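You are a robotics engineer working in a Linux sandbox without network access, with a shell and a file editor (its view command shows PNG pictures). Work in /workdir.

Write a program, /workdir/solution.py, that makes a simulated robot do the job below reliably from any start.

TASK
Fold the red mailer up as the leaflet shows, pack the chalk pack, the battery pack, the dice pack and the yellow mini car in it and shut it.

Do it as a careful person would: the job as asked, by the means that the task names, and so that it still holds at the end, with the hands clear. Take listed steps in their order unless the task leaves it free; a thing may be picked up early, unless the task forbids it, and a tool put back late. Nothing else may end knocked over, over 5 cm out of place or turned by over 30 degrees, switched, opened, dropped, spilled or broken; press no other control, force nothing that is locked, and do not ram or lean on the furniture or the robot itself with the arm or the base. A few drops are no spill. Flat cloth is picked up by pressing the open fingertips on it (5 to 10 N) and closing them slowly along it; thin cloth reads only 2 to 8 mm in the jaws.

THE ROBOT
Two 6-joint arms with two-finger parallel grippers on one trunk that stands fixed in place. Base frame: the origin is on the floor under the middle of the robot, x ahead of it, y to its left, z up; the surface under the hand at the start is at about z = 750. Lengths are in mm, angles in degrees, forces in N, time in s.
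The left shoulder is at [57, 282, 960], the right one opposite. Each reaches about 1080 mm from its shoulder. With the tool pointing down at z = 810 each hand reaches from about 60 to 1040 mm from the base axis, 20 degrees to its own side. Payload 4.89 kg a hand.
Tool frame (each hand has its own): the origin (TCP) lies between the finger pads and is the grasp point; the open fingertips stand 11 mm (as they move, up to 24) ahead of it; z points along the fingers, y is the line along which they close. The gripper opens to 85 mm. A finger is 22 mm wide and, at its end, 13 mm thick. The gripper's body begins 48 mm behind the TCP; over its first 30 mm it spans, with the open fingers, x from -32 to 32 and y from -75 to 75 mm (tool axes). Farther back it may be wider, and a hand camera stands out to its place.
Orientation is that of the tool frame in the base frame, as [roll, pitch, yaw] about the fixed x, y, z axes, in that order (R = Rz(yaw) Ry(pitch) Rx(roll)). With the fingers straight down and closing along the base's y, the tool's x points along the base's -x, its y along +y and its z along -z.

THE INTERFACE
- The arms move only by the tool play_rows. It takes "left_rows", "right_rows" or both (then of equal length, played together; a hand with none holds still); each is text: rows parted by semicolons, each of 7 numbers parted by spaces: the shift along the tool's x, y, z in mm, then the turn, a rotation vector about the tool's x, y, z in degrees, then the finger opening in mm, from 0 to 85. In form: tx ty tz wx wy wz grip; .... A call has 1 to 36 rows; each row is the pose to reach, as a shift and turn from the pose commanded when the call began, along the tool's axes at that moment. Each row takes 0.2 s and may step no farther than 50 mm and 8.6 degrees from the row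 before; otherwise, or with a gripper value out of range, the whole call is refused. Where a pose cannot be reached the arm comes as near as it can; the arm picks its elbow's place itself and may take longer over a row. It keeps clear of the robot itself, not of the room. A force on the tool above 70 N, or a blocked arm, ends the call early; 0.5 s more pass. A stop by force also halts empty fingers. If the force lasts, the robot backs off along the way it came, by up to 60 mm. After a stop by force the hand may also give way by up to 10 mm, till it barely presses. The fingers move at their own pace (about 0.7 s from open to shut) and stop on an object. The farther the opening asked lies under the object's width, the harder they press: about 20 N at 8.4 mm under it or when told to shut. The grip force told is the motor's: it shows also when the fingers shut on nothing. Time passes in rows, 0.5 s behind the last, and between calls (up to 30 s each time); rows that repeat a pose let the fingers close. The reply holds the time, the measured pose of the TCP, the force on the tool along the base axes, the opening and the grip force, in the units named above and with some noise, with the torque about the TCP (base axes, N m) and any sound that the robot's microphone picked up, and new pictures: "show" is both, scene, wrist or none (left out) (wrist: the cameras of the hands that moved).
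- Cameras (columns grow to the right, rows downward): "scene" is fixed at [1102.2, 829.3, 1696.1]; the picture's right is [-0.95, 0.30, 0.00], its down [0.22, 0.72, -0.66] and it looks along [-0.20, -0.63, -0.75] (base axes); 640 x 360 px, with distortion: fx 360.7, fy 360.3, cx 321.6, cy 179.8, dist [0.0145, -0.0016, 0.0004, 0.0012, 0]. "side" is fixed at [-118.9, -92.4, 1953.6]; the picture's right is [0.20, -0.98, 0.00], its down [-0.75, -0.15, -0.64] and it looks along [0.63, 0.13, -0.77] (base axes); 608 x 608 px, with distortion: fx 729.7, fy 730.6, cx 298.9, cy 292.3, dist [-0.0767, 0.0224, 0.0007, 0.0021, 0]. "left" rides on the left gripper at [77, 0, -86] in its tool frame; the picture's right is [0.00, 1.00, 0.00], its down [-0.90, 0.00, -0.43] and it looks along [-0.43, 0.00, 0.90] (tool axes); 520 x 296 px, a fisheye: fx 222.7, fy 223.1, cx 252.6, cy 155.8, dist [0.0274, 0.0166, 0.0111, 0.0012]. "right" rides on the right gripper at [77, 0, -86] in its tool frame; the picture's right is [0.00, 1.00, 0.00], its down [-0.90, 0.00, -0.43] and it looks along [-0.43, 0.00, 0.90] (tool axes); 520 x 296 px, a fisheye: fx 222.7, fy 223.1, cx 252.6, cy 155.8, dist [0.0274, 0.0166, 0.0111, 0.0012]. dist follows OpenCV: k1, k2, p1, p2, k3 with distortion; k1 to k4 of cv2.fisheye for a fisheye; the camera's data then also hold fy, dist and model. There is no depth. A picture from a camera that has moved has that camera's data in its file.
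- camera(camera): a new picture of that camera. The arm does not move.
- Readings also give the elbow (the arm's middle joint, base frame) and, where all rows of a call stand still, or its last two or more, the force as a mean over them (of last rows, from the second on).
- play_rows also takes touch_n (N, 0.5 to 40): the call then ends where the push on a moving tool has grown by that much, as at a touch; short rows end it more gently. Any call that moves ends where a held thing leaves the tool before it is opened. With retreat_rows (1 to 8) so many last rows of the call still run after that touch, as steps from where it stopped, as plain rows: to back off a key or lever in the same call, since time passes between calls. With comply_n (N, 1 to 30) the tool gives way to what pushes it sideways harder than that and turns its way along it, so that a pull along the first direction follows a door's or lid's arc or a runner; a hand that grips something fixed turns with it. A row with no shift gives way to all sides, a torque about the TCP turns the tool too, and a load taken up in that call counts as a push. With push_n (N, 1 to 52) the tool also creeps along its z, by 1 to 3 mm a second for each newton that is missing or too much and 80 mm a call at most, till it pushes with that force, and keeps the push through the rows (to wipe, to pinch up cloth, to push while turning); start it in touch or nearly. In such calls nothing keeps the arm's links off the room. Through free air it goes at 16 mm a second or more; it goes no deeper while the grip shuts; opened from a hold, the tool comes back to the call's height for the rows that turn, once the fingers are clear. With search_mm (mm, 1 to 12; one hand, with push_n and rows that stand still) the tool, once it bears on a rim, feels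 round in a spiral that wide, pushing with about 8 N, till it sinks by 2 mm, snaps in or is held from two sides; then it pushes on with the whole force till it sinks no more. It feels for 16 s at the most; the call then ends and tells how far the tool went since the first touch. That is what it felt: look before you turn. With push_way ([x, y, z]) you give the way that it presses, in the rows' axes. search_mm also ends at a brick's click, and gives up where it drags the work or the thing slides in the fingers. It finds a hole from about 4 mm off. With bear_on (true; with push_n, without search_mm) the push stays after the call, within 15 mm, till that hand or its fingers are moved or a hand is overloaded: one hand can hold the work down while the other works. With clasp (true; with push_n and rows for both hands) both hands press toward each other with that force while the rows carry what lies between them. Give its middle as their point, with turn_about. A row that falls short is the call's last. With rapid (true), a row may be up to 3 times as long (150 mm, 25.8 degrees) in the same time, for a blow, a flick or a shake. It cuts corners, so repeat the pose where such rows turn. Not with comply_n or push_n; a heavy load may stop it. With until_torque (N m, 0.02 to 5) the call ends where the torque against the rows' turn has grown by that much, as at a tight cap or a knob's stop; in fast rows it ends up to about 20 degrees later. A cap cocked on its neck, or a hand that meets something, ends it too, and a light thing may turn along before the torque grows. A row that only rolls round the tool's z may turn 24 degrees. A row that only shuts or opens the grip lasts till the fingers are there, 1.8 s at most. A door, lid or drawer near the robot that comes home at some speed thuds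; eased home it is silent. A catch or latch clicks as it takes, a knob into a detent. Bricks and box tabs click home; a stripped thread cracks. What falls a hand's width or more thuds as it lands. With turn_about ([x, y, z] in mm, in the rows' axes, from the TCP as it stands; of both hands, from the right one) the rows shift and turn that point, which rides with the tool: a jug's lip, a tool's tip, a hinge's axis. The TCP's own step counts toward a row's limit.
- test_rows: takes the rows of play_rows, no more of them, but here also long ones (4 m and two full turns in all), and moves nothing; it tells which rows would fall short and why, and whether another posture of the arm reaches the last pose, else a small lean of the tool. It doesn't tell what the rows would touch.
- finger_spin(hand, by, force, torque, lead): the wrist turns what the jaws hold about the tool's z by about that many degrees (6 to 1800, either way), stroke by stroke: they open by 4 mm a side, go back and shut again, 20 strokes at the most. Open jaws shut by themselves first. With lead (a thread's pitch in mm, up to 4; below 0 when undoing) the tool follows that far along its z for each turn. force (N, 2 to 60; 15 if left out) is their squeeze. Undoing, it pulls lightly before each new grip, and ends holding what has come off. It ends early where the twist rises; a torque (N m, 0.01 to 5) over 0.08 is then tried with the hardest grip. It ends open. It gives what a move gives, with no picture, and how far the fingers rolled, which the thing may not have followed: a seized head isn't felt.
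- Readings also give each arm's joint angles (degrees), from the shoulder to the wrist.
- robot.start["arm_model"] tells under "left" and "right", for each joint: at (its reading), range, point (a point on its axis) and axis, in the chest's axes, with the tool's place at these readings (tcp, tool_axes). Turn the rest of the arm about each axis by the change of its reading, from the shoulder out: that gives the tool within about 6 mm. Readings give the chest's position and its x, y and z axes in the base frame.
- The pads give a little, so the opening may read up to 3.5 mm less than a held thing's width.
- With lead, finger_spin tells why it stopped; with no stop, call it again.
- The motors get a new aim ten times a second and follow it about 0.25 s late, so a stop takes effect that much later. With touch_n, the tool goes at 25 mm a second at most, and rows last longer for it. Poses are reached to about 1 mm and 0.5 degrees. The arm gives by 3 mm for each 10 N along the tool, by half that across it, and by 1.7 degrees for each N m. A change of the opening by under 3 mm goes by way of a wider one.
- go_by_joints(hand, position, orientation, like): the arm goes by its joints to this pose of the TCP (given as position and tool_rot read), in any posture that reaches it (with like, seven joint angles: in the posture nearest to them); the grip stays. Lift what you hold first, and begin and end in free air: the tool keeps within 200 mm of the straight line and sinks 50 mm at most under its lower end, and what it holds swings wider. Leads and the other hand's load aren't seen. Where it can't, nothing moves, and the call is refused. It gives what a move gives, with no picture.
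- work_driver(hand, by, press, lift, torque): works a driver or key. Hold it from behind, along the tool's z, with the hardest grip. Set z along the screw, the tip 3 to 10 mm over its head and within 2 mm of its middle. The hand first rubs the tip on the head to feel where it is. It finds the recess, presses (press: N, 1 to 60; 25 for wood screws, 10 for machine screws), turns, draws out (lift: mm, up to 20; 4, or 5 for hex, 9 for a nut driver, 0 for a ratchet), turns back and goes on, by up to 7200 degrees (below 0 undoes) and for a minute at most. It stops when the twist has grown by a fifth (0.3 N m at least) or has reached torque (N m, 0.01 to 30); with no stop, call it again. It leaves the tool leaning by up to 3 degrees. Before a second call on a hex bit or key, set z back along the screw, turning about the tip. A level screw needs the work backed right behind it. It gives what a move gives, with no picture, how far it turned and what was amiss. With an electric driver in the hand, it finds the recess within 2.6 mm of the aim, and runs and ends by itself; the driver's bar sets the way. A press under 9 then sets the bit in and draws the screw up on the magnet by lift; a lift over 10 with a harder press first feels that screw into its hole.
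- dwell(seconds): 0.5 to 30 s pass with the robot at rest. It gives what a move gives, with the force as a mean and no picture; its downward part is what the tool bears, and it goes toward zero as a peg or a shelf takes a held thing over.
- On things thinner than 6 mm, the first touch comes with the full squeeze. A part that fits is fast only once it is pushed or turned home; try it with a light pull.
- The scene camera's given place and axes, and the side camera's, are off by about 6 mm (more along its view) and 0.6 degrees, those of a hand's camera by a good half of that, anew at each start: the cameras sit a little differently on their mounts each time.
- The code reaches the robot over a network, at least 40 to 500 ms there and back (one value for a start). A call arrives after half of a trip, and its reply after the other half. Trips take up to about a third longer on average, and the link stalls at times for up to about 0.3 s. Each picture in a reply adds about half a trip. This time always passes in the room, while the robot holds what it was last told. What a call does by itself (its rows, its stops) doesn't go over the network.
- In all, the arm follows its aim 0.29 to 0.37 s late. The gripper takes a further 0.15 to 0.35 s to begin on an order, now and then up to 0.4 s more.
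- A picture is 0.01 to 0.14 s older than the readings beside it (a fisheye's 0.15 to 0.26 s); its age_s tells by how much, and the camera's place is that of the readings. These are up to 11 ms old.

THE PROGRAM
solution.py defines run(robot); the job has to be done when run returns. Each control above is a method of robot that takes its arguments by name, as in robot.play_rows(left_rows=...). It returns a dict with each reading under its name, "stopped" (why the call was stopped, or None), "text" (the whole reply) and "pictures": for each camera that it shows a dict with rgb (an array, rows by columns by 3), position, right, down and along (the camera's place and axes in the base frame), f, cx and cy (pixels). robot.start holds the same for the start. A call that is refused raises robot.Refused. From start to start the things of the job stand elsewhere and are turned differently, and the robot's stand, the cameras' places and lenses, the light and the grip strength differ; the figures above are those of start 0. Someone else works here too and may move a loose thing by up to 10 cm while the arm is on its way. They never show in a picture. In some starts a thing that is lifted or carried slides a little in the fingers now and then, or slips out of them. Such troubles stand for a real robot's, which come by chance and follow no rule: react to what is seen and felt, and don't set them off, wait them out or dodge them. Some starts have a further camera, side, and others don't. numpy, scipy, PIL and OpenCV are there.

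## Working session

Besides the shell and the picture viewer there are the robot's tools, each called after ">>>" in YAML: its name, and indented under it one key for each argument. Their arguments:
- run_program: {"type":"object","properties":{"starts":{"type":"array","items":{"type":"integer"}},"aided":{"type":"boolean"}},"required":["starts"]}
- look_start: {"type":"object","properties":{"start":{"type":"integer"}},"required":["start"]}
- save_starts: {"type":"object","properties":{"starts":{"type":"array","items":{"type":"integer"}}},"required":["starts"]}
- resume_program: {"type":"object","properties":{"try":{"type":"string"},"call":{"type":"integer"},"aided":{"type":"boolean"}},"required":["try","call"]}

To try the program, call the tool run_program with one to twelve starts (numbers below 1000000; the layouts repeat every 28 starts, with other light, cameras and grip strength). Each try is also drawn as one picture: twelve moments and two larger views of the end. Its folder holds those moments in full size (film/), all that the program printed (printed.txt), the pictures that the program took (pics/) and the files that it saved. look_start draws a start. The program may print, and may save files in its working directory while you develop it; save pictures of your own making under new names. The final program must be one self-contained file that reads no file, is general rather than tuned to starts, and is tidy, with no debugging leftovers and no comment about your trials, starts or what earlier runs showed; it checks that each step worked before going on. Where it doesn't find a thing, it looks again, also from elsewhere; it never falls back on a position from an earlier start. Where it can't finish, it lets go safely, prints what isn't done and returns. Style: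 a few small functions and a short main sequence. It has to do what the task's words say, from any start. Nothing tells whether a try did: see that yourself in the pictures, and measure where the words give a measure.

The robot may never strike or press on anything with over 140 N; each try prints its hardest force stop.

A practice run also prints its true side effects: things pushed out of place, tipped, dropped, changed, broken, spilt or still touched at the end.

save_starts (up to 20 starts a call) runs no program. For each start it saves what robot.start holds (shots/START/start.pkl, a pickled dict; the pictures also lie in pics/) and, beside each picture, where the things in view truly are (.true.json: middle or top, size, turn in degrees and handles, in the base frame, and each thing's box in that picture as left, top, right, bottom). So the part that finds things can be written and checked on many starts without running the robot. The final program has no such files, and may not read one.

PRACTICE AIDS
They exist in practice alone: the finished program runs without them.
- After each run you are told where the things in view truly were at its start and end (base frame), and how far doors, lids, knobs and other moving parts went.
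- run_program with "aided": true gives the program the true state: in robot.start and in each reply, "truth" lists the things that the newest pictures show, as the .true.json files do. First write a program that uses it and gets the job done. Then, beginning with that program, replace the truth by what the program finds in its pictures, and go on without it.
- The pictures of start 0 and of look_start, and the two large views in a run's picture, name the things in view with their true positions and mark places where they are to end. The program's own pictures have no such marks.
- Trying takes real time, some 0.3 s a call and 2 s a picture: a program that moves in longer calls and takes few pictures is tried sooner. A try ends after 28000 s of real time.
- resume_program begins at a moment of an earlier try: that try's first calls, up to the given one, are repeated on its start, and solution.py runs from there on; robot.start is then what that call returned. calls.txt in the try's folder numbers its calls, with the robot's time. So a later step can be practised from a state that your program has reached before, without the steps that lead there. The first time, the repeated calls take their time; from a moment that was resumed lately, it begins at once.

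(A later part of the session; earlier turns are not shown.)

```bash
cd /workdir/src; cat 70_steps.py
```

```text
# ---------------------------------------------------------------- folding
# A crease springs back by a good third, so each is bent well past square and held there for a while.

def pin(x, y, bearing, lean, camera=None):
    """The poses over and on a spot of the base where the shut fingers hold it down."""
    toward = heading(bearing)
    spot = tips(vec(x, y, CARD + 5 + 7 * sin(lean)), leaning(toward, lean, toward if camera is None else camera))
    return [spot.shifted(Z * 130), spot]


def nip(hand, edge, out, radius, camera, slant=0):
    """Raise a flat edge a little: press a finger pad against it and lift by friction."""
    def beside(gap, height, lean=2.5):
        return outer_tip(edge + gap * out + height * Z, out, lean, camera, slant)

    def lifted(angle, squeeze):
        return touch.shifted(Z * (2 + radius * sin(angle)) - out * (squeeze + radius * (1 - cos(angle))))

    hand.travel(beside(8, 75))
    for gap, lean in ((7, 2.5), (5, 1.3), (6, 2.5), (4, 1)):
        hand.look()
        hand.arrive(beside(8, 14, lean))
        hand.move(beside(gap, 4.5, lean))
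        hand.press(4)
        hand.move(*(hand.here.shifted(-out * gone) for gone in range(2, 24, 2)), touch_n=7)
        touch, squeeze = hand.here, 6.0
        for _ in range(3):
            hand.move(touch.shifted(-out * squeeze), step=1.6, hold=1)
            if hand.felt(out) > 13:
                break
            squeeze += np.clip((15.5 - hand.felt(out)) / 2.2, 1, 4)
        hand.move(*(lifted(angle, squeeze) for angle in np.linspace(200 / radius, 36, 7)))
        caught = hand.felt(out) > 2
        hand.move(lifted(28, .8 * squeeze), lifted(20, .5 * squeeze), lifted(14, -15), lifted(14, -25), beside(15, 55))
        if caught:
            return
    raise Trouble("the edge slips off the finger")


def scoop(hand, edge, out, radius, camera, top, slant=0):
    """Get a finger under a raised edge and swing it up."""
    def at(angle, clear=0):
        height = radius * np.radians(angle)
        under = np.interp(height, (0, 5, 15, 30, 50), (3, 5, 8, 11, 13)) - clear
        point = edge - out * radius + Z * 3 + (out * cos(angle) + Z * sin(angle)) * (radius - under)
        return outer_tip(point, out, np.interp(height, (0, 15), (15, 30)), camera, slant)

    hand.look()
    hand.arrive(at(0, 12).shifted(Z * 45), at(0, 12).shifted(Z * 8))
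    hand.move(at(0, 10), at(0), *(at(angle) for angle in np.linspace(250 / radius, top, 2 + top // 7)), hold=5)
    hand.move(*(at(angle) for angle in np.arange(top, .3 * top, -8)), at(.3 * top, 25), at(.3 * top, 35))
    hand.arrive(at(0, 25).shifted(Z * (radius * sin(top / 2) + 25)))


def sweeper(x, out, camera):
    """Poses of the shut fingers behind the front or back wall, by angle and distance from its crease."""
    def at(angle, radius=46, lean=None, aside=0):
        lean = np.clip(42 - .6 * (angle - 80), 0, 42) if lean is None else lean
        point = (x + aside) * X + out * (HALF_DEPTH + radius * cos(angle)) + Z * radius * sin(angle)
        return tips(point + 11 * (out * cos(lean) - Z * sin(lean)), leaning(out, lean, camera))
    return at


def raise_front(hand, mailer, x, camera, slants):
    edge = vec(x, -HALF_DEPTH - WALL, 0)
    if mailer.angles["front wall"] < 9:
        nip(hand, edge, -Y, WALL, camera, slants[0])
    else:
        hand.travel(outer_tip(edge - 12 * Y + 75 * Z, -Y, 15, camera, slants[1]))
    scoop(hand, edge, -Y, WALL, camera, 95, slants[1])


def fold_back(hand, mailer, s, camera):
    """Lift the lid by a wing, go under it and sweep the back wall over."""
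    at, wing = sweeper(67 * s, Y, camera), 50 * s
    if mailer.angles["back wall"] < 12:
        nip(hand, vec(117 * s, 211, 0), Y, 97, camera)
        scoop(hand, vec(117 * s, 212.5, 0), Y, 156, camera, 60)
    hand.travel(at(25, 205, 15, wing))
    hand.look({"back wall": 18, "lid": 10})
    hand.require(mailer.angles["back wall"] > 8, "the lid is still flat")
    hand.arrive(at(8, 185, 15, wing))
    under_wing = ((8, 150, 15), (20, 143, 25), (35, 138, 30), (50, 136, 35), (65, 134, 40), (80, 132, 42))
    hand.move(*(at(*spot, wing) for spot in under_wing), at(82, 120, 42), at(85, 80, 42), at(88, 48, 38), step=20)
    hand.move(*(at(angle) for angle in (*range(100, 160, 10), 158, 164, 170)))
    hand.wait(20)
    hand.move(*(at(angle) for angle in range(160, 70, -10)), at(72), at(65, 100, 45), at(50, 150, 30))


def fold_front(hand, mailer, x, camera):
    at = sweeper(x, -Y, camera)
    hand.travel(at(40, 130))
    hand.look()
    hand.arrive(at(26, 90))
    hand.move(at(22, 50), *(at(angle) for angle in (*range(40, 164, 12), 164)))
    hand.wait(20)
    hand.move(*(at(angle) for angle in (145, 135, 120, 105, 90, 72)), at(60, 115))


def fold_ears(hand, mailer, s):
    """Sweep the two ears of one side in with the shut fingers."""
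    R = turn(X, 10) @ leaning(s * X, 40, -Y)
    for end in (-1, 1):
        def spot(x, y, z):
            return tips(vec(s * x, end * y, z), R)

        def at(angle):
            return spot(100 + 34 * cos(angle) + 13 * sin(angle), HALF_DEPTH - 34 * sin(angle) + 13 * cos(angle), 15)

        hand.travel(spot(175, 112, 75))
        hand.look()
        hand.arrive(spot(150, 112, 35))
        hand.move(spot(137, 108, 15), spot(137, 75, 15), *(at(angle) for angle in range(45, 151, 15)), step=25)
        hand.wait(5)
        strain = np.hypot(hand.felt(X), hand.felt(Y))
        hand.move(*(at(angle) for angle in range(135, 59, -15)), spot(165, 25, 50), spot(180, 25, 90))
        hand.require(strain < 8, "an ear has caught")


def roll_side(hand, mailer, s):
    """Stand the outer wall up and roll the inner wall over the ears; stroke and then press its tabs home."""
    def at(x, z, lean=0, grip=0):
        return tips(vec(s * x, 0, z), leaning(s * X, lean, -Y), grip)

    def under_strip(angle, radius, lean):
        return at(116 + radius * cos(angle), radius * sin(angle) - 10, lean, 35)

    outer, top, inner = (f"{SIDE[s]} {part}" for part in ("outer wall", "wall top", "inner wall"))
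    if mailer.angles[outer] < 32:
        nip(hand, 225.5 * s * X, s * X, 57, -Y)
        scoop(hand, 225.5 * s * X, s * X, 122, -Y, 108)
        hand.look({outer: 46, inner: 9})
        hand.require(mailer.angles[outer] > 32, "the side strip is still flat")
    if mailer.angles[top] + mailer.angles[inner] < 50:
        angle = np.clip(mailer.angles[outer], 42, 60) - 10
        hand.travel(under_strip(angle + 5, 150, 20))
        hand.look()
        hand.move(under_strip(angle, 125, 28), under_strip(angle + 8, 108, 34), at(165, 75, 40, 35), at(125, 80, 45, 35), step=20)
        hand.move(at(100, 68, 42, 35), at(92, 55, 38, 35), step=8)
    else:
        behind_curl = at(95 + WALL * cos(mailer.angles[outer]), min(55, 8 + WALL * sin(mailer.angles[outer])), 42, 50)
        hand.travel(behind_curl.backed(60))
        hand.look()
        hand.move(behind_curl, at(92, 55, 38, 35), step=8)
    hand.move(at(90, 40, 20, 35), at(88, 22, 5, 36), at(88, 11, 0, 36), step=8)
    hand.move(*(at(105.5 - grip / 2, 11 + .15 * (36 - grip), 0, grip) for grip in range(33, 8, -3)), at(100, 15), hold=6)
    hand.press(32, rows=10)
    hand.wait(2)
    hand.move(at(100, 8, 0, 22), hold=3)
    hand.arrive(at(100, 78, 0, 22))
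    hand.grip(0, hold=3)
    hand.move(at(99, 66))
    hand.press(25, rows=9)
    hand.ease_off()
    hand.arrive(at(115, 115))


LID_STOP = 24.0


def lid_stop(s):
    """The poses of a hand that holds the base down while the lid lies against its body."""
    spot = tips(vec(-18 * s, -14, CARD + 8), leaning(Y, LID_STOP, -Y))
    ahead = tips(vec(-18 * s, -25, 130), leaning(Y, 0, -Y))
    return [ahead, tips(vec(-18 * s, -25, 40), leaning(Y, 10, -Y)), spot]


def fold_wing(hand, mailer, s):
    """Push a wing round with one finger while the other passes well behind the lid, then squeeze wing and lid."""
    hinge, up, inside = mailer.lid_axes(LID_STOP + 1.5)
    R = axes(-s * X * sin(44) - up * cos(44), s * X)

    def at(out, ahead, grip=38, height=55):
        return tips(hinge + s * X * (WING_ROOT + out) + inside * (ahead - grip / 2) + up * height, R, grip)

    arc = ((34, -26), (34, -12), (35, 0), (33, 12), (25, 23), (13, 27), (-2, 27))
    hand.travel(at(95, -25, 50, 80))
    hand.look()
    hand.arrive(at(60, -28, 50))
    hand.move(*(at(*spot, 50) for spot in arc), at(-4, 27), at(-6, 27), at(-8, 27), at(-27, 27), step=8)
    hand.move(at(-27, 11, 13), hold=4)
    hand.wait(14)
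    hand.move(at(-27, 28), at(40, 28), step=8)
    hand.arrive(at(85, 28, height=85))


def fold_tuck(hand, mailer, x, camera):
    """Pinch the tuck flap and crease it, though not so far that it loses the spring that keeps the lid shut."""
    def at(angle, lean, distance=20, grip=0):
        hinge, up, inside = mailer.lid_axes(lean)
        along = up * cos(angle) + inside * sin(angle)
        return tips(hinge + up * LID + along * distance + x * X, axes(-along, camera), grip)

    hand.travel(at(mailer.angles["tuck flap"], mailer.lid_lean, 85, 40))
    hand.look({name: mailer.angles[name] for name in ("lid", "tuck flap")})
    angle, lean = mailer.angles["tuck flap"], mailer.lid_lean
    hand.arrive(at(angle, lean, 66, 40))
    hand.move(at(angle, lean, 20, 40))
    hand.grip(0, hold=3)
    hand.move(*(at(angle + (110 - angle) * t, lean + (45 - lean) * min(1, 1.5 * t)) for t in np.linspace(0, 1, 16)))
    hand.wait(1)
    hand.move(*(at(110 - 45 * t, 45 - 12 * t) for t in np.linspace(0, 1, 8)))
    hand.grip(30, hold=3)
    hand.arrive(at(65, 33, 95, 30))


# ---------------------------------------------------------------- packing and shutting

BITE = 4.0


def grasp(rig, name, spot, span):
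    """The better of the two grasps across a spot, with the fingertips on the table's level."""
    def merit(pose):
        arm = posture(name, [pose.shifted(Z * 40), pose.shifted(Z * 120)])
        card = gap_to_card(rig.mailer.tree(), arm.balls, rig.mailer.place[None], TOOL)
        return min(rig.room.margin(arm)[0], card[0], 15) + np.trace(pose.R.T @ rig.hands[name].aim.R)

    return max((tips(spot.p, axes(-Z, s * spot.R[:, 0]), min(span + 20, 85)) for s in BOTH), key=merit)


def hover(rig, name, good, onward):
    """Come down over a good till it is seen to lie right below.  Gives where it and the others lie."""
    hand, spots = rig.hands[name], search(rig, name, good)
    for _ in range(5):
        above = grasp(rig, name, spots[good], good.size[1]).shifted(Z * 100)
        make_room(rig, name, [above.shifted(-Z * 100), *between([above, *onward], 80, 40)])
        hand.travel(above, WORLD)
        aimed, spots = spots[good], search(rig, name, good)
        if norm(spots[good].p - aimed.p) < 12 and norm(hand.aim.p - above.p) < 8:
            hand.arrive(grasp(rig, name, spots[good], good.size[1]).shifted(Z * 45), frame=WORLD)
            close_up = spot_good(*shoot(rig, [name]), rig.room, good)
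            if close_up and norm(close_up.p - spots[good].p) < 9:
                return spots
            hand.arrive(above, frame=WORLD)
            spots = search(rig, name, good)
    raise Trouble(f"the {good.name} does not stay put")


def shift_for_room(room, spots, good):
    """By how much a good has to be moved on the board for the fingers to fit in between it and the others."""
    def gaps(points):
        others = [block(spot, other.size).distance(points + Z).min(-1) for other, spot in spots.items() if other != good]
        return np.min([np.full(len(points), 8.0), *others], 0)

    shifts = np.array([(x, y, 0) for x in range(-60, 61, 10) for y in range(-60, 61, 10)], float)
    body, fingers = (spots[good].apply(rim_of(rectangle(size), 8)[0]) + shifts[:, None]
                     for size in (good.size, (24, good.size[1] + 46)))
    if gaps(fingers)[norm(shifts).argmin()] > 0:
        return None
    overhang = block(on_table(*room.board), BOARD).distance(body).max(-1).clip(min=0)
    return shifts[np.argmax(np.minimum(gaps(body), gaps(fingers)) - overhang - norm(shifts) / 15)]


def take(rig, name, spot, span):
    """Feel for what a good lies on, be it the table, the board or another good, and take it across this span."""
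    hand, low = rig.hands[name], grasp(rig, name, spot, span)
    hand.arrive(low.shifted(Z * 45), frame=WORLD)
    hand.move(low.shifted(-Z * 3), touch_n=3, step=4, frame=WORLD)
    floor = hand.measured().p[2] - low.p[2]
    hand.require(floor < BOARD[2] + 24, "something is in the way of the fingers")
    held = tips(spot.p + Z * (floor + BITE), low.R, span)
    hand.move(held.opened(low.grip), held.opened(0), hold=5, frame=WORLD)
    hand.require(hand.opening > 12, "the fingers have missed")
    return held.opened(0)


def put_back(rig, name, held):
    """Set a good down where it was taken or, if the hand cannot get there, on whatever is below."""
    hand, above = rig.hands[name], held.shifted(Z * 60)
    with contextlib.suppress(Trouble):
        make_room(rig, name, between([hand.aim, hand.aim.shifted(Z * 100), above], 80, 40))
        hand.move(hand.aim.shifted(Z * 60), frame=WORLD)
        hand.travel(above, WORLD)
    hand.move(hand.aim.shifted(Z * (held.p[2] - BOARD[2] - 5 - hand.aim.p[2])), touch_n=3, step=4, frame=WORLD)
    hand.grip(hand.opening + 14, hold=3)


def put_in(hand, mailer, good):
    """Set a good down in the mailer, then shove it to the left to make room for the next."""
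    width = good.size[1]

    def at(x, height, grip=0, span=width):
        return tips(vec(x, 3, CARD + BITE + height), axes(-Z, -Y), span).opened(grip)

    hand.travel(at(good.set_down, 105))
    hand.look()
    hand.require(hand.opening > 12, f"the {good.name} has slipped out")
    hand.arrive(at(good.set_down, 80))
    hand.move(at(good.set_down, -2), touch_n=3, step=5)
    hand.require(hand.here.p[2] < at(0, 30).p[2], f"the {good.name} does not go in")
    hand.grip(max(width, hand.opening) + 6, hold=3)
    hand.move(hand.here.shifted(Z * 34), step=10)
    if good.shove_to is not None:
        start, end = good.set_down + width / 2 + 20, good.shove_to + width / 2 + 13
        hand.grip(0, hold=3)
        hand.move(at(start, 34, span=0), at(start, 1, span=0), at(end, 1, span=0), at(end + 6, 1, span=0), step=8)
    hand.arrive(hand.here.shifted(Z * 110))


def wall_pin(s):
    """The poses of a hand that holds the mailer down by the top of a side wall, clear of the lid."""
    R, across = leaning(s * X, 48, -Y), s * X * cos(48) - Z * sin(48)
    return [tips(vec(s * x, -5, z) + across * 18, R, 36) for x, z in ((125, 130), (101.2, 85), (101.2, 65))]


def shut_lid(hand, mailer, x, camera):
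    """Straddle lid and tuck flap: one fingertip brings the lid down, the other steers the flap behind the wall."""
    span, reach = 46.0, 36.0

    def at(gape, back, lean=0, grip=85):
        hinge, up, inside = mailer.bent({"back wall": 91}).lid_axes(gape - 90)
        across = -Y * cos(lean) - Z * sin(lean)
        corner = hinge + up * (LID + CARD / 2) + x * X - inside * CARD / 2
        point = corner - up * back
        point = point + across * min(0, (corner - point) @ across)
        return tips(point + across * grip / 2, leaning(-Y, lean, camera), grip)

    def steering(gape, tuck):
        back = np.sqrt(span ** 2 - (reach * sin(tuck)) ** 2) - reach * cos(tuck)
        return at(gape, back, atan(reach * sin(tuck), back + reach * cos(tuck)) - gape, span), back

    gape = 90 + mailer.lid_lean
    if gape > 55:
        hand.travel(at(gape + 10, 10).shifted(Z * 70))
        hand.look({"lid": mailer.angles["lid"]})
        gape = 90 + mailer.lid_lean
        hand.arrive(at(gape + 10, 10))
        lowering = (at(g, np.interp(g, (35, 90), (16, 10))) for g in np.linspace(gape, 35, 16))
        hand.require(not hand.move(*lowering, touch_n=22), "something is in the way of the lid")
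        hand.move(*(at(35, 16, grip=grip) for grip in np.linspace(85, span, 11)[1:]), hold=2)
    else:
        hand.travel(at(35, 16, grip=span).shifted(Z * 70))
        hand.look()
        hand.move(at(35, 16, grip=span), step=6)
    hand.move(*(steering(35, tuck)[0] for tuck in range(62, 115, 4)))
    hand.move(*(steering(g, 114)[0] for g in range(33, 24, -2)), steering(23, 112)[0], steering(22, 108)[0])
    back = steering(22, 108)[1]
    hand.move(*(at(21, back, lean, span + 24 - lean) for lean in (20, 16, 12, 8, 4, 0)))
    hand.move(*(at(g, back, grip=70) for g in range(18, -1, -3)))
    hand.press(10)
    hand.wait(3)
    hand.move(hand.here.shifted(Z * 15), step=3)
    hand.arrive(hand.here.shifted(Z * 90))


def press_lid(hand, mailer, camera):
    """Press on the lid and feel whether it goes all the way down."""
    def at(z):
        return tips(vec(0, -35, z), axes(-Z, camera))

    hand.travel(at(150))
    hand.look()
    hand.arrive(at(95))
    hand.move(at(WALL), touch_n=4, step=5)
    hand.press(12)
    hand.require(hand.here.p[2] < at(WALL + 3).p[2], "the lid does not go down")
    hand.wait(10)
    hand.move(at(75), step=3)
    hand.arrive(at(150))
```

```bash
cd /workdir/src; cat 60_plan.py 30_arms.py
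```

```text
# ---------------------------------------------------------------- planning

PLENTY, SCANT, LIFT = 40.0, 13.0, 70.0
Way = namedtuple("Way", "hand work pin worth", defaults=[PLENTY])


class NoRoom(Trouble):
    """There is no place for the mailer at which a step leaves the margin that was asked for."""


def standing(rig, name):
    return posture(name, [rig.hands[name].aim]).balls


def free_gaps(rig, name, poses):
    """The least gaps that an arm on a path leaves to its limits, the other arm, the room, the mailer and the table."""
    arm = posture(name, poses)
    balls = arm.balls[0]
    card = rig.mailer.tree(rig.expected).query(rig.mailer.frame.inverse().apply(balls))[0]
    gaps = np.array([rig.room.gap(balls), card, balls[..., 2] - TABLE + 10]) - RADII
    return np.r_[arm.slack.min(), gap_between(arm.balls, standing(rig, OTHER[name])) - 10, gaps.min((1, 2))]


def arched_path(name, start, goal, bulges, the_long_way):
    """Poses from start to goal, with the tool rolling the short or the long way round.

    The wrist swings round the shoulder.  It bulges out at either end, by a radius, a bearing and a height.
    """
    def twist(R):
        rest = axes(R[:, 2], X).T @ R
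        return atan(rest[1, 0], rest[0, 0])

    def polar(pose):
        x, y, z = pose.backed(WRIST_TO_TCP).p - SHOULDER[name]
        return vec(np.hypot(x, y), atan(y, x), z)

    roll, ends = wrap(twist(goal.R) - twist(start.R)), np.array([polar(start), polar(goal)])
    roll -= the_long_way * np.copysign(360, roll)
    count, poses = 6 + int(max(abs(roll) / 30, np.ptp(ends[:, 1]) / 15)), []
    for t, out in [(0, 0), *((t, 1) for t in np.linspace(0, 1, count)), (1, 0)]:
        R = axes((1 - t) * start.R[:, 2] + t * goal.R[:, 2], X) @ turn(Z, twist(start.R) + t * roll)
        radius, bearing, height = (1 - t, t) @ (ends + out * bulges)
        wrist = Pose(SHOULDER[name] + radius * heading(bearing) + height * Z, R, start.grip + t * (goal.grip - start.grip))
        poses.append(wrist.backed(-WRIST_TO_TCP))
    return poses


def clear_way(rig, name, goal, detours=0):
    """The shortest of several arched paths to the goal, and of so many odd ones, that keeps clear of everything."""
    hand, passable = rig.hands[name], []
    wanted = np.minimum(free_gaps(rig, name, [hand.aim]), free_gaps(rig, name, [goal])).clip(max=25) - 4
    plain = sorted((vec(out, 0, up) for up in (0, 50, 110, 180, 260) for out in (0, -70, -160, 90)), key=norm)
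    odd = np.random.default_rng(0).uniform((-200, -25, 0), (250, 25, 330), (detours, 2, 3))
    for bulges, the_long_way in itertools.product([*plain, *sorted(odd, key=np.linalg.norm)], (False, True)):
        path = arched_path(name, hand.aim, goal, bulges, the_long_way)
        gaps = free_gaps(rig, name, between(path, 30, 20))
        if (gaps >= wanted).all():
            if hand.can_follow(path[1:]):
                return path
        elif (gaps > wanted.clip(max=0) - 5).all():
            passable.append(((wanted - gaps).max(), path))
    for _, path in sorted(passable, key=lambda pair: pair[0])[:8]:
        if hand.can_follow(path[1:]):
            return path
    raise Trouble(f"no clear way for the {name} hand")


def viewpoint(target, bearing, tilt, distance):
    """The tool pose whose camera looks at the target from this side, tilt and distance."""
    R = leaning(heading(bearing), tilt - 10, heading(bearing))
    eye = target + distance * (heading(bearing) * sin(tilt) + Z * cos(tilt))
    return Pose(eye - R @ (77, 0, -86), R, 85)


def go_to_first(rig, name, poses, suits=lambda pose: True):
    """Take the hand to the first of the poses that suits and that it can get to."""
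    for pose in poses:
        if free_gaps(rig, name, [pose]).min() > 25 and suits(pose):
            with contextlib.suppress(Trouble):
                rig.hands[name].arrive(*clear_way(rig, name, pose), frame=WORLD)
                return True
    return False


def watch(rig, name, suits=lambda pose: True):
    """Take the hand to its own side of the mailer, with its camera on it."""
    target = rig.mailer.frame.apply(vec(0, 30, 40))
    home = SHOULDER[name] - target
    outward = -1 if name == "left" else 1
    views = itertools.product((440, 540, 660), (10, -10, 30, -30, 55, -55, 80, -80), (42, 28, 55))
    return go_to_first(rig, name, (viewpoint(target, atan(home[1], home[0]) + outward * aside, tilt, distance)
                                   for distance, aside, tilt in views), suits)


def parks(name):
    """Poses in which a hand is out of the way."""
    return [Pose(SHOULDER[name] + 380 * heading(bearing) + height * Z, axes(-Z, -heading(bearing)), 85)
            for height in (150, 330) for bearing in vec(0, 30, 60, 90) * (1 if name == "left" else -1)]


def make_room(rig, name, path):
    """Get the other hand out of the way of this one's path, given in the base frame, and if it can of its way there."""
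    other, approach = OTHER[name], arched_path(name, rig.hands[name].aim, path[0], 0, False)
    for poses, gap in ((approach + path, 35), (path, 35), (path, 15), (path, 0)):
        def clear(pose, balls=posture(name, poses).balls, gap=gap):
            return gap_between(balls, posture(other, [pose]).balls)[0] > gap

        if clear(rig.hands[other].aim) or watch(rig, other, clear) or go_to_first(rig, other, parks(other), clear):
            return
    raise Trouble(f"the {other} hand cannot make room")


def rehearse(work, mailer):
    """The poses that tell whether a piece of work fits, and the points that need the table under them."""
    hand = Rehearsal()
    work(hand, mailer)
    kept = hand.poses[:1]
    for pose in hand.poses:
        marks = np.array([(0, 0, -WRIST_TO_TCP), (80, 0, 0)])
        if min(norm(pose.apply(marks) - seen.apply(marks)).max() for seen in kept) > 15:
            kept.append(pose)
    return kept, np.array([0 * Z, *hand.footing])


def rate_ways(room, step, mailer, places):
    """The margin that each way of doing a step leaves, by way and place.  It counts only up to the way's worth."""
    rehearsals = {work: rehearse(work, mailer) for work in {way.work for way in step.ways}}
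    card = mailer.tree(step.result)

    def rate(some):
        arms, margins = {}, []

        def arm(name, path):
            if (name, id(path)) not in arms:
                held = posture(name, path, some)
                margin = np.minimum(room.margin(held), PLENTY)
                fits = margin > 0
                margin[fits] = np.minimum(margin[fits], gap_to_card(card, held.balls[fits], some[fits]))
                arms[name, id(path)] = held.balls, margin
            return arms[name, id(path)]

        for way in step.ways:
            path, footing = rehearsals[way.work]
            worker, margin = arm(way.hand, path)
            margin = np.minimum(margin, room.support(placed(footing, some)).min(-1))
            if way.pin:
                holder, holder_margin = arm(OTHER[way.hand], way.pin)
                margin = np.minimum(margin, holder_margin)
                fits = margin > 0
                margin[fits] = np.minimum(margin[fits], gap_between(worker[fits], holder[fits, -1:]))
            if step.errands:
                margin = np.minimum(margin, gap_to_card(card, posture(way.hand, step.errands).balls, some, FOREARM_ON))
            margins.append(np.minimum(margin, way.worth))
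        return margins

    return in_batches(rate, places, 150)


def lies_clear(room, step, mailer, places):
    """How clear of everything the mailer lies before and after a step, by place."""
    return np.minimum(*(room.mailer_margin(shape, places) for shape in (mailer, mailer.bent(step.result))))


def ways_that_fit(rig, step, enough):
    """The ways in which a step can be done where the mailer lies, the roomiest first."""
    here = rig.mailer.place[None]
    if lies_clear(rig.room, step, rig.mailer, here)[0] < -5:
        return []
    margins = rate_ways(rig.room, step, rig.mailer, here)[:, 0]
    return [step.ways[i] for i in np.argsort(-margins, kind="stable") if margins[i] > enough]


def best_next_place(rig, steps, places, effort, enough):
    """The index of the place at which the most of the coming steps fit well, for the least effort."""
    score, live, mailer, best = -effort / 150, np.flatnonzero(np.isfinite(effort)), rig.mailer, None
    for step in steps:
        live = live[lies_clear(rig.room, step, mailer, places[live]) > enough - 6]
        live = np.random.default_rng(0).permutation(live)[:4000]
        margins = np.atleast_2d(rate_ways(rig.room, step, mailer, places[live])).max(0)
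        live, margins = live[margins > enough], margins[margins > enough]
        if not len(live):
            break
        score[live] += 5 + 6 * np.log(1.5 * margins / enough)
        best = max([*live, *([] if best is None else [best])], key=score.__getitem__)
        mailer = mailer.bent(step.result)
    if best is None:
        raise NoRoom("there is no room for it")
    return best


def grip_margin(rig, name, poses, places):
    """How far an arm in these poses stays from its limits, the room, the mailer and the other arm, by place."""
    def margin(some):
        arm = posture(name, poses, some)
        room = rig.room.margin(arm)
        fits = room > -20
        idle = np.max([gap_between(arm.balls[fits], balls[None, None]) for balls in parked], 0)
        room[fits] = np.min([room[fits], gap_to_card(card, arm.balls[fits], some[fits]), idle], 0)
        return room

    card, parked = rig.mailer.tree(), posture(OTHER[name], parks(OTHER[name])[1::2]).balls[0]
    return in_batches(margin, places, 2000)


def move_graph(rig, places, grips, lift, enough):
    """The moves between the places of a lattice, in one layer for each grip and a first one for having let go.

    Mailer and arm have to keep a margin, unless they have less of it already.  Tight places cost more,
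    and so do those over the board, where the mailer has to be lifted.
    """
    def where(mask, function):
        values = np.full(len(listed), -np.inf)
        values[mask] = function(listed[mask])
        return values

    listed, here = places.reshape(-1, 3), rig.mailer.place[None]
    near = (rig.room.support(at_height(listed[:, :2], TABLE)) > 40) & (abs(listed - here)[:, :2].max(1) < 390)
    clear = where(near, lambda some: rig.room.mailer_margin(rig.mailer, some))
    aloft = where(near, lambda some: rig.room.mailer_margin(rig.mailer, some, lift > 0))
    least = min(enough * .75 - 2, rig.room.mailer_margin(rig.mailer, here)[0] - 2)
    wanted = np.clip(max(grip_margin(rig, *grip, here)[0] for grip in grips) - 3, -15, 2.75 * enough - 6)
    node, links = np.arange(len(listed)).reshape(places.shape[:3]), []
    for layer, (name, (before, grip)) in enumerate(grips, 1):
        margin = where(aloft > least, lambda some: grip_margin(rig, name, [grip, grip.shifted(lift * Z)], some))
        held, offset = margin > wanted, layer * len(listed)
        toll = 1 + np.clip(5 - np.minimum(aloft, margin) / 5, 0, 20) ** 2 / 2 + 8 * (clear <= least)
        a = np.flatnonzero(where(held & (clear > least), lambda some: grip_margin(rig, name, [before], some)) > wanted)
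        links.append((np.full(len(a), 250.0), a, a + offset))
        a = np.flatnonzero(held)
        for shift in ((1, 0, 0), (0, 1, 0), (0, 0, 1), (1, 1, 0), (1, -1, 0)):
            b = np.roll(node, shift, (0, 1, 2)).ravel()[a]
            links.append((20 * norm(vec(*shift)) * (toll[a] + toll[b])[held[b]] / 2, a[held[b]] + offset, b[held[b]] + offset))
    lengths, *ends = map(np.concatenate, zip(*links))
    return sparse.csr_matrix((lengths, ends), (len(listed) * (len(grips) + 1),) * 2)


def route(rig, steps, grips, flat, shunned, enough):
    """The legs, each a grip and a row of places, by which the mailer is best moved for the coming steps."""
    offsets, turns = np.arange(-400, 401, 10 if flat else 20), [0] if flat else np.arange(-180, 180, 10)
    places = np.stack(np.meshgrid(offsets, offsets, turns, indexing="ij"), -1) + rig.mailer.place
    listed = places.reshape(-1, 3)
    start = apart(listed, rig.mailer.place).argmin()
    effort, before = sparse.csgraph.dijkstra(move_graph(rig, places, grips, 0 if flat else LIFT, enough), False, start, True)
    effort = effort[:len(listed)] + 900 * np.any([apart(listed, place) < 100 for place in shunned], 0)
    effort[start] = np.inf
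    nodes = [best_next_place(rig, steps, listed, effort, enough + 4)]
    while nodes[0] != start:
        nodes.insert(0, before[nodes[0]])
    return [(grips[layer - 1], listed[[node % len(listed) for node in leg]])
            for layer, leg in itertools.groupby(nodes, lambda node: node // len(listed)) if layer]


def smoothed(track):
    """Closely spaced places along a track, which start and end gently."""
    track = np.c_[track[:, :2], np.unwrap(track[:, 2], period=360)]
    return ndimage.uniform_filter1d(np.repeat(track[[0, *range(len(track)), -1]], 4, 0), 8, 0, mode="nearest")[3:-2]

# ---------------------------------------------------------------- the arms and the room as solids

UPPER_ARM, FOREARM, WRIST_LINK, WRIST_OFFSET, WRIST_TO_TCP = 425.0, 392.2, 100.0, 134.0, 242.0
SHOULDER = {"left": vec(60, 420, 960), "right": vec(60, -420, 960)}
ARM_RADII = vec(84, 62, 62, 62, 50, 50, 50, 58, 46, 46, 48, 44, 42)
TOOL_RADII = vec(11, 11, 16, 16, 34, 34, 42, 24)
RADII = np.r_[ARM_RADII, TOOL_RADII]
KEEP_APART = RADII + np.r_[[8] * 8, 13, 8, 5, 0, -2, -5, -5, -5, -5, -3, -3, 2, -4]
TOOL, FOREARM_ON, LINKS = slice(len(ARM_RADII), None), slice(4, None), [0, *range(4, 10)]
Posture = namedtuple("Posture", "balls slack")


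def tool_balls(grip):
    """Centres of balls that fill the gripper and its camera, in the tool's frame."""
    finger, tip = grip / 2 + 5, finger_length(grip)
    return np.array([(0, finger, tip - 11), (0, -finger, tip - 11), (0, finger + 8, tip - 42),
                     (0, -finger - 8, tip - 42), (0, 38, -72), (0, -38, -72), (0, 0, -120), (77, 0, -90)])


def posture(name, poses, places=None):
    """An arm along a path, which is given in the base frame or else in the mailer's at each of the places.

    Gives the centres of balls that fill the arm and how far it stays from its limits, by place and pose.
    """
    origin, spin = np.zeros((1, 3)), np.eye(3)[None]
    if places is not None:
        origin, spin = at_height(places[:, :2], TABLE), turn(Z, places[:, 2])
    p = origin[:, None] + np.array([pose.p for pose in poses]) @ spin.transpose(0, 2, 1)
    R = spin[:, None] @ np.array([pose.R for pose in poses])
    hand, shoulder, z = (1 if name == "right" else -1), SHOULDER[name], R[..., 2]
    wrist = p - WRIST_TO_TCP * z
    reach = wrist - shoulder
    radius = np.maximum(norm(reach[..., :2]), WRIST_OFFSET)
    out = heading(atan(reach[..., 1], reach[..., 0]) - hand * np.degrees(np.arcsin(WRIST_OFFSET / radius)))
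    inward = hand * np.cross(Z, out)
    pitch = atan(dot(z, out), -z[..., 2])[..., None]
    link = out * cos(pitch) + Z * sin(pitch)
    knuckle = wrist - WRIST_LINK * link
    far, high = dot(knuckle - shoulder, out), knuckle[..., 2] - shoulder[2]
    span = np.hypot(far, high)
    bend = np.degrees(np.arccos(np.clip((span ** 2 - UPPER_ARM ** 2 - FOREARM ** 2) / (2 * UPPER_ARM * FOREARM), -1, 1)))
    lift = atan(far, high) - atan(FOREARM * sin(bend), UPPER_ARM + FOREARM * cos(bend))
    elbow = shoulder + UPPER_ARM * (out * sin(lift)[..., None] + Z * cos(lift)[..., None])
    cuff = knuckle - 127 * inward
    roll = atan(-dot(R[..., 0], np.cross(z, link)), -dot(R[..., 0], link))
    slack = np.min([UPPER_ARM + FOREARM - span, radius - WRIST_OFFSET - 50, 4 * (157.5 - bend), 4 * (lift + 90),
                    4 * (lift + bend + pitch[..., 0] + 60), 4 * (174 - abs(roll)), 400 * (.93 - abs(dot(z, inward))),
                    cuff[..., 2] - TABLE - 73], 0)
    slack[:, 1:][abs(np.diff(roll)) > 180] = -100
    arm = [shoulder + 138 * inward + t * (elbow - shoulder) for t in (0, .5, 1)]
    arm += [elbow + t * (cuff - elbow) for t in (0, .3, .55, .8, 1)]
    arm += [knuckle - 20 * link, knuckle + 30 * link, wrist - 20 * z, wrist + 30 * z, wrist + 80 * z]
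    tool = p[..., None, :] + np.array([tool_balls(pose.grip) for pose in poses]) @ R.swapaxes(-1, -2)
    return Posture(np.concatenate([np.stack(arm, -2), tool], -2).astype(np.float32), slack)


def gap_between(balls, still):
    """The least gap, by place, between an arm on its path and the other at rest."""
    squares = dot(balls, balls)[..., None] + dot(still, still)[..., None, :] - 2 * balls @ still.swapaxes(-1, -2)
    return (np.sqrt(np.maximum(squares.min(-3), 0)) - KEEP_APART[:, None] - KEEP_APART).min((-1, -2))


def gap_to_card(card, balls, places, part=LINKS):
    """The least gap, by place, between a part of an arm on its path and the points of the mailer in a tree."""
    local = (balls[..., part, :] - at_height(places[:, :2], TABLE)[:, None, None]) @ turn(Z, places[:, 2])[:, None]
    return (card.query(local, distance_upper_bound=120)[0] - RADII[part]).min((-1, -2))


class Solid:
    """A convex solid, bounded by planes, each given as a point and an outward normal."""

    def __init__(self, *planes):
        self.planes = planes
        self.normals = np.array([normal for _, normal in planes], np.float32)
        self.offsets = np.array([point @ normal for point, normal in planes], np.float32)

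    def distance(self, points):
        return (self.normals @ points.reshape(-1, 3).T - self.offsets[:, None]).max(0).reshape(points.shape[:-1])


def block(frame, size):
    """A block that stands on the frame's origin."""
    sides = [(frame.apply(s * axis * half), frame.R @ (s * axis))
             for axis, half in ((X, size[0] / 2), (Y, size[1] / 2)) for s in BOTH]
    return Solid(*sides, (frame.apply(Z * size[2]), Z))


DEPTH, SHEET, BOARD = 600, (420, 297), (150, 300, 9)
LEANING_SHEET = Pose(SHEET[1] / 2 * vec(0, sin(30), cos(30)), turn(X, 60))


def leaflet_sheet(place):
    return on_table(*place) @ LEANING_SHEET


class Room:
    """The places of the table's front edge, the leaflet and the board, and what has to keep clear of them."""

    def __init__(self, table, leaflet, board):
        self.table, self.leaflet, self.board = table, leaflet, board

    def solids(self):
        table, sheet = on_table(*self.table), leaflet_sheet(self.leaflet)
        tent = block(on_table(*self.leaflet) @ Pose(130 * Y, np.eye(3)), (SHEET[0], 260, 260))
        return (Solid((table.apply(DEPTH * Y), -table.R[:, 1])), Solid(*tent.planes, (sheet.p, sheet.R[:, 2])),
                block(on_table(0, 0, 0), (380, 1160, 60)), block(on_table(*self.board), (*BOARD[:2], 32)))

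    def gap(self, points, radii=0.0, over_board=False):
        return np.min([solid.distance(points) for solid in self.solids()[:3 if over_board else 4]], 0) - radii

    def support(self, points):
        """How far points lie within the table's front edge and between the things that stand on it."""
        x, y, _ = np.moveaxis(on_table(*self.table).inverse().apply(points), -1, 0)
        ends = on_table(*self.table).inverse().apply(at_height(np.array([self.leaflet[:2], self.board[:2]]), TABLE))[:, 0]
        return np.minimum(y, np.minimum(x - ends.min() + 80, ends.max() + 80 - x))

    def margin(self, arm):
        """How far an arm stays from its limits and from the room, by place."""
        return np.minimum(arm.slack, self.gap(arm.balls, RADII).min(-1)).min(-1)

    def mailer_margin(self, mailer, places, over_board=False):
        """How far the mailer stays from other things and its base from the table's edge, by place."""
        def margin(some):
            gaps = self.gap(placed(points, some), 0, over_board)
            return np.minimum(gaps.min(-1), self.support(placed(FACES["base"], some)).min(-1))

        points = mailer.points()
        return in_batches(margin, places, 500)
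```

```bash
cd /workdir/src; cat 40_robot.py 20_mailer.py 65_looking.py
```

```text
# ---------------------------------------------------------------- moving the hands

class Rig:
    """The robot, its latest readings and what is known of the room and the mailer."""

    def __init__(self, robot):
        self.robot, self.readings, self.heard = robot, dict(robot.start), ""
        self.room, self.mailer, self.expected = None, Mailer(), {}
        self.mounts = {camera: np.zeros(6) for camera in CAMERAS}
        self.hands = {name: Hand(self, name) for name in HANDS}

    def call(self, control, **arguments):
        reply = getattr(self.robot, control)(**arguments)
        self.readings.update(reply)
        self.heard += " ".join(re.findall(r"heard:.*", reply["text"]))
        return reply


class Hand:
    """One hand.  Poses and directions are in the mailer's frame unless another is named."""

    def __init__(self, rig, name):
        self.rig, self.name = rig, name
        self.aim = self.measured().opened(min(self.opening, 85))

    def reading(self, what):
        return np.array(self.rig.readings[f"{self.name}_{what}"], float)

    @property
    def opening(self):
        return float(self.reading("opening"))

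    @property
    def here(self):
        return self.rig.mailer.frame.inverse() @ self.aim

    def measured(self):
        return Pose(self.reading("position"), Rotation.from_euler("xyz", self.reading("tool_rot"), True).as_matrix())

    def felt(self, direction):
        """The force on the tool along a direction."""
        return self.reading("wrist_force") @ self.rig.mailer.frame.R @ direction

    def take_stock(self):
        """Work out the commanded pose anew from the measured one and from how the arm gives under load."""
        pose = self.measured()
        load = pose.R.T @ self.reading("wrist_force")
        give = load * (.17, .17, .3) if norm(load) > 2.5 else np.zeros(3)
        self.aim = pose.shifted(-pose.R @ give).opened(self.aim.grip)

    def one_call(self, rows):
        """How many of the rows fit in one call, and that call's argument."""
        steps = [self.aim.inverse() @ row for row in rows[:36]]
        count = max(1, len(list(itertools.takewhile(lambda step: np.trace(step.R) > -.7, steps))))
        table = [(*step.p, *Rotation.from_matrix(step.R).as_rotvec(degrees=True), np.clip(step.grip, 0, 85)) for step in steps]
        return count, {f"{self.name}_rows": "; ".join(" ".join(f"{number:.2f}" for number in row) for row in table[:count])}

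    def can_follow(self, path):
        """Whether the robot itself finds the path clear of its body and of the other arm."""
        return "would meet" not in self.rig.robot.test_rows(**self.one_call(path)[1])["text"]

    def play(self, rows, laden=False, **options):
        """Play rows in the base frame, in as many calls as it takes.  Tells whether a touch ended them.

        Card that slides off a finger counts with the robot as a thing lost, which matters only to a laden hand.
        """
        while rows:
            count, text = self.one_call(rows)
            reply = self.rig.call("play_rows", **text, **options)
            self.aim, stopped, short = rows[count - 1], reply["stopped"], "out of reach" in reply["text"]
            if stopped or short or "push_n" in options:
                self.take_stock()
            if stopped and "held thing left" in stopped and not laden:
                done = int(re.search(r"row (\d+)", stopped).group(1))
                rows = between([self.aim, rows[done - 1]]) + rows[done:]
            elif stopped and "touch_n" in options:
                return True
            elif stopped:
                raise Trouble(f"the {self.name} arm was stopped: {stopped}")
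            else:
                self.require(not short or norm(self.aim.p - rows[count - 1].p) < 6, f"the {self.name} hand fell short")
                rows = rows[count:]
        return False

    def move(self, *poses, step=45, hold=0, frame=None, **options):
        frame = frame or self.rig.mailer.frame
        rows = between([self.aim] + [frame @ pose for pose in poses], step)
        return self.play(rows + rows[-1:] * hold, **options)

    def arrive(self, *poses, frame=None):
        """Move through free air and make sure of where the hand has come to."""
        self.move(*poses, frame=frame)
        goal = self.aim
        self.take_stock()
        if norm(self.aim.p - goal.p) > 3.5:
            self.move(goal, frame=WORLD)
            self.take_stock()
        self.require(norm(self.aim.p - goal.p) < 7, f"the {self.name} hand fell short")

    def travel(self, pose, frame=None):
        """Go to a pose in free air by a way that is clear of everything."""
        goal = (frame or self.rig.mailer.frame) @ pose
        self.arrive(*clear_way(self.rig, self.name, goal, 200), frame=WORLD)

    def grip(self, opening, hold=2):
        self.move(self.here.opened(opening), hold=hold)

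    def press(self, force, rows=6, aside=0.0, **options):
        way = [float(part) for part in self.aim.R.T @ -Z]
        self.play([self.aim.shifted(aside)] * rows, push_n=force, push_way=way, **options)

    def bear_down(self, force):
        """Press straight down, give way to any sideways strain, and go on pressing while the other hand works."""
        self.press(force, 8, bear_on=True)
        self.press(force, 4, self.reading("wrist_force") * (.15, .15, 0), bear_on=True)

    def ease_off(self):
        self.move(self.measured().shifted(Z * 18).opened(self.aim.grip), frame=WORLD)
        self.take_stock()

    def wait(self, seconds):
        self.rig.call("dwell", seconds=seconds)

    def look(self, expected=(), tolerance=16):
        """Measure the mailer again, which has to lie about where it lay when the step was planned."""
        before = self.rig.mailer.place
        measure(self.rig, shoot(self.rig), dict(expected))
        self.require(apart(self.rig.mailer.place, before) < tolerance, "the mailer has moved")

    def back_out(self):
        """Let go, and draw the fingers out of whatever they were doing."""
        self.take_stock()
        if self.reading("grasp_force") > 3 and self.opening > 1:
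            self.grip(min(85, self.opening + 16))
        low = 210 - (self.aim.p[2] - TABLE)
        if low > 0:
            self.move(self.aim.backed(min(low, 70)), self.aim.backed(min(low, 70)).shifted(Z * low / 2), frame=WORLD, step=15)

    def require(self, condition, complaint):
        if not condition:
            raise Trouble(complaint)


class Rehearsal:
    """Stands in for a hand: notes the poses that a step asks for and has everything go well."""

    opening = 0.0

    def __init__(self):
        self.poses, self.footing = [], []

    @property
    def here(self):
        return self.poses[-1]

    def move(self, *poses, **options):
        self.poses += poses

    arrive = travel = move

    def press(self, force, rows=6):
        """Note the fingers that need the table under them.  Before the front wall the other finger will do."""
        self.footing += [tip for tip in self.here.apply(tool_balls(self.here.grip)[:2]) if tip[1] > -HALF_DEPTH]

    def felt(self, direction):
        return 20.0

    def nothing(self, *arguments, **options):
        pass

    grip = ease_off = wait = look = require = nothing


# ---------------------------------------------------------------- the mailer
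# Its frame lies on the table under the middle of the base, x to the right and y toward the lid.

CARD = 2.7
HALF_DEPTH, WALL, LID, WING_ROOT = 56.6, 58.5, 109.4, 91.8
SIDE = {1: "right", -1: "left"}
Panel = namedtuple("Panel", "parent hinge out outline")


def cut_blank():
    """The panels of the flat blank, each with the crease on which it hangs."""
    def mirrored(half):
        return half + [(-x, y) for x, y in reversed(half)]

    def strip(x0, y0, x1, y1):
        return [(x0, -y0), (x1, -y1), (x1, y1), (x0, y0)]

    panels = {
        "base": Panel(None, None, None, mirrored([(103.2, -56.6), (103.2, 56.6)])),
        "front wall": Panel("base", -56.6 * Y, -Y, mirrored([(100, -56.6), (100, -115), (11.5, -115), (6, -105)])),
        "back wall": Panel("base", 56.6 * Y, Y, mirrored([(100, 56.6), (100, 115.1)])),
        "lid": Panel("back wall", 115.1 * Y, Y, mirrored([(91.8, 115.1), (91.8, 224.5)])),
        "tuck flap": Panel("lid", 224.5 * Y, Y, mirrored([(87.2, 224.5), (86.2, 260), (80, 271), (67, 276.3)])),
    }
    ear = [(100, 58.5), (151.5, 60), (151.5, 97), (126, 111), (100, 112.6)]
    wing = [(91.8, 116), (109, 123.5), (124, 137.5), (141, 163), (141, 199.5), (91.8, 217.3)]
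    for s, side in SIDE.items():
        for name, parent, x, outline in (
                ("front ear", "front wall", 100, [(x, -y) for x, y in ear]),
                ("back ear", "back wall", 100, ear),
                ("lid wing", "lid", WING_ROOT, wing),
                ("outer wall", "base", 103.2, strip(103.2, 56.6, 162.3, 56.6)),
                ("wall top", f"{side} outer wall", 162.3, strip(162.3, 53, 169.1, 53)),
                ("inner wall", f"{side} wall top", 169.1, strip(169.1, 53, 225, 50.3))):
            panels[f"{side} {name}"] = Panel(parent, s * x * X, s * X, [(s * x, y) for x, y in outline])
    return panels


def carried_by(name):
    """The panels that move when this one is folded."""
    return [name] + [far for near, panel in PANELS.items() if panel.parent == name for far in carried_by(near)]


def insides(spacing):
    """Evenly spread points inside each panel."""
    lattice = np.array(list(itertools.product(np.arange(-216, 217, spacing), np.arange(-110, 277, spacing), [1.0])))
    return {name: lattice[(lattice @ bounds.T).max(1) < 0] for name, bounds in BOUNDS.items()}


PANELS = cut_blank()
CREASES = list(PANELS)[1:]
RIMS = {name: rim_of(panel.outline, 7) for name, panel in PANELS.items()}
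BOUNDS = {name: ConvexHull(panel.outline).equations for name, panel in PANELS.items()}
COARSE, FINE = insides(24), insides(8)
FACES = {name: np.vstack([COARSE[name], RIMS[name][0][::5], at_height(PANELS[name].outline, 1)]) for name in PANELS}


def folded(angles):
    """The pose of each panel in the mailer's frame, for these angles of the creases."""
    poses = {"base": WORLD}
    turns = turn(np.cross([PANELS[name].out for name in CREASES], Z) * [[angles[name]] for name in CREASES], 1.0)
    for name, R in zip(CREASES, turns):
        hinge = PANELS[name].hinge + Z * CARD / 2
        poses[name] = poses[PANELS[name].parent] @ Pose(hinge - R @ hinge, R)
    return poses


class Mailer:
    """Where the mailer lies (x, y, yaw) and how far each of its creases is folded."""

    def __init__(self, place=(0, 0, 0), angles=()):
        self.place = vec(*place)
        self.angles = {**dict.fromkeys(CREASES, 0.0), **dict(angles)}

    @property
    def frame(self):
        return on_table(*self.place)

    def bent(self, angles):
        return Mailer(self.place, {**self.angles, **angles})

    def points(self, which=FACES):
        """Points all over the card, in the mailer's frame."""
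        return np.vstack([pose.apply(which[name]) for name, pose in folded(self.angles).items()])

    def tree(self, angles=()):
        """A search tree of points all over the card, as it is and as it would be with these angles."""
        return cKDTree(np.vstack([self.points(), self.bent(dict(angles)).points()]))

    @property
    def lid_lean(self):
        """How far the lid leans back from upright."""
        return 90 - self.angles["back wall"] - self.angles["lid"]

    def lid_axes(self, lean):
        """The middle of the lid's hinge, the way up the lid and the way out of its inner face, at this lean."""
        wall = self.angles["back wall"]
        hinge = vec(0, HALF_DEPTH + WALL * cos(wall), CARD / 2 + WALL * sin(wall))
        return hinge, vec(0, sin(lean), cos(lean)), vec(0, -cos(lean), sin(lean))


# ---------------------------------------------------------------- looking

def shoot(rig, cameras=CAMERAS):
    rig.call("dwell", seconds=.5)
    return [View(rig, camera, rig.call("camera", camera=camera)["pictures"][camera]) for camera in cameras]


def measure(rig, views, expected):
    """Bring the mailer's place and the expected creases up to date.  Tells how well the views bear them out."""
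    known = rig.mailer
    seen, share = measure_mailer(views, [known.bent(expected), known][:1 + bool(expected)], list(expected))
    if share > .4:
        known.place = (known.place + seen.place) / 2 if apart(known.place, seen.place) < 4 else seen.place
        known.angles.update({name: seen.angles[name] for name in expected})
    return share


def survey(rig, expected=()):
    """Look at the mailer from both sides, from elsewhere if need be, and at the board."""
    used, rig.expected = [], dict(expected)
    for _ in range(4):
        for name in HANDS:
            watch(rig, name, lambda pose: all(norm(pose.p - place) > 100 for place in used))
        views = shoot(rig)
        if measure(rig, views, rig.expected) > .55:
            rig.expected = {}
            board, score = best_place(in_all([*map(board_score, views)]), rig.room.board, (105, 105, 24), (15, 15, 8))
            rig.room.board = board if score > .5 else rig.room.board
            return
        used += [hand.aim.p for hand in rig.hands.values()]
    raise Trouble("the mailer cannot be made out")


def peer(rig, name, target, asides):
    """Take the hand to where its camera looks down on the target from close by."""
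    home = atan(*(SHOULDER[name] - target)[1::-1])
    return go_to_first(rig, name, [viewpoint(target, home + aside, tilt, distance)
                                   for aside in asides for tilt in (15, 25) for distance in (330, 280)])


def overview(rig):
    """Find the blank and the room roughly; if the arms hide them, draw these back."""
    for _ in range(3):
        rig.room = None
        views = shoot(rig)
        try:
            rig.room = find_room(views, find_blank(views[0]))
            rig.mailer = Mailer(find_blank(views[0]))
            return
        except Trouble as trouble:
            complaint = trouble
        for name, hand in rig.hands.items():
            hand.move(hand.aim.shifted((SHOULDER[name] + vec(330, 0, 150) - hand.aim.p) / 2), frame=WORLD)
    raise complaint


def get_bearings(rig):
    """Find everything, and learn from several pictures of the flat blank how the cameras sit on their mounts."""
    for wanted in (.88, .8, .7, .6):
        overview(rig)
        views = []
        for name in HANDS:
            watch(rig, name)
        for name in HANDS:
            for aside in (-80, 80):
                peer(rig, name, rig.mailer.frame.apply(vec(0, 60, 0)), (aside, .7 * aside, .4 * aside))
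                views += shoot(rig, [name])
            watch(rig, name)
        views += shoot(rig, HANDS)
        rig.mailer.place = best_place(overlap(views, rig.mailer), rig.mailer.place, (60, 60, 8), (10, 10, 4))[0]
        views += shoot(rig, ["scene"])
        fit_outline(views, rig.mailer, dict.fromkeys(CREASES, .01), rig.mounts, (14, 10, 8, 5, 3, 3))
        if agreement(views, rig.mailer) > wanted:
            rig.room = find_room(views, rig.mailer.place)
            return
        for mount in rig.mounts.values():
            mount[:] = 0
    raise Trouble("the pictures of the blank do not agree")


def search(rig, name, good):
    """Where a good lies, and any others in view.  The hand looks from where it stands, then all round board and mailer."""
    board, box = on_table(*rig.room.board).p, rig.mailer.frame.p
    around = [middle + 170 * heading(bearing) for middle in (board, box) for bearing in (0, 90, 180, 270)]
    for target in [None, board, box, (board + box) / 2, *around]:
        if target is None or peer(rig, name, target, (0, 40, -40, 80, -80)):
            view, = shoot(rig, [name])
            spots = {other: spot for other in GOODS if (spot := spot_good(view, rig.room, other))}
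            if good in spots and norm(spots[good].p - view.pose.p) < 560:
                return spots
    raise Trouble(f"the {good.name} is not to be found")
```

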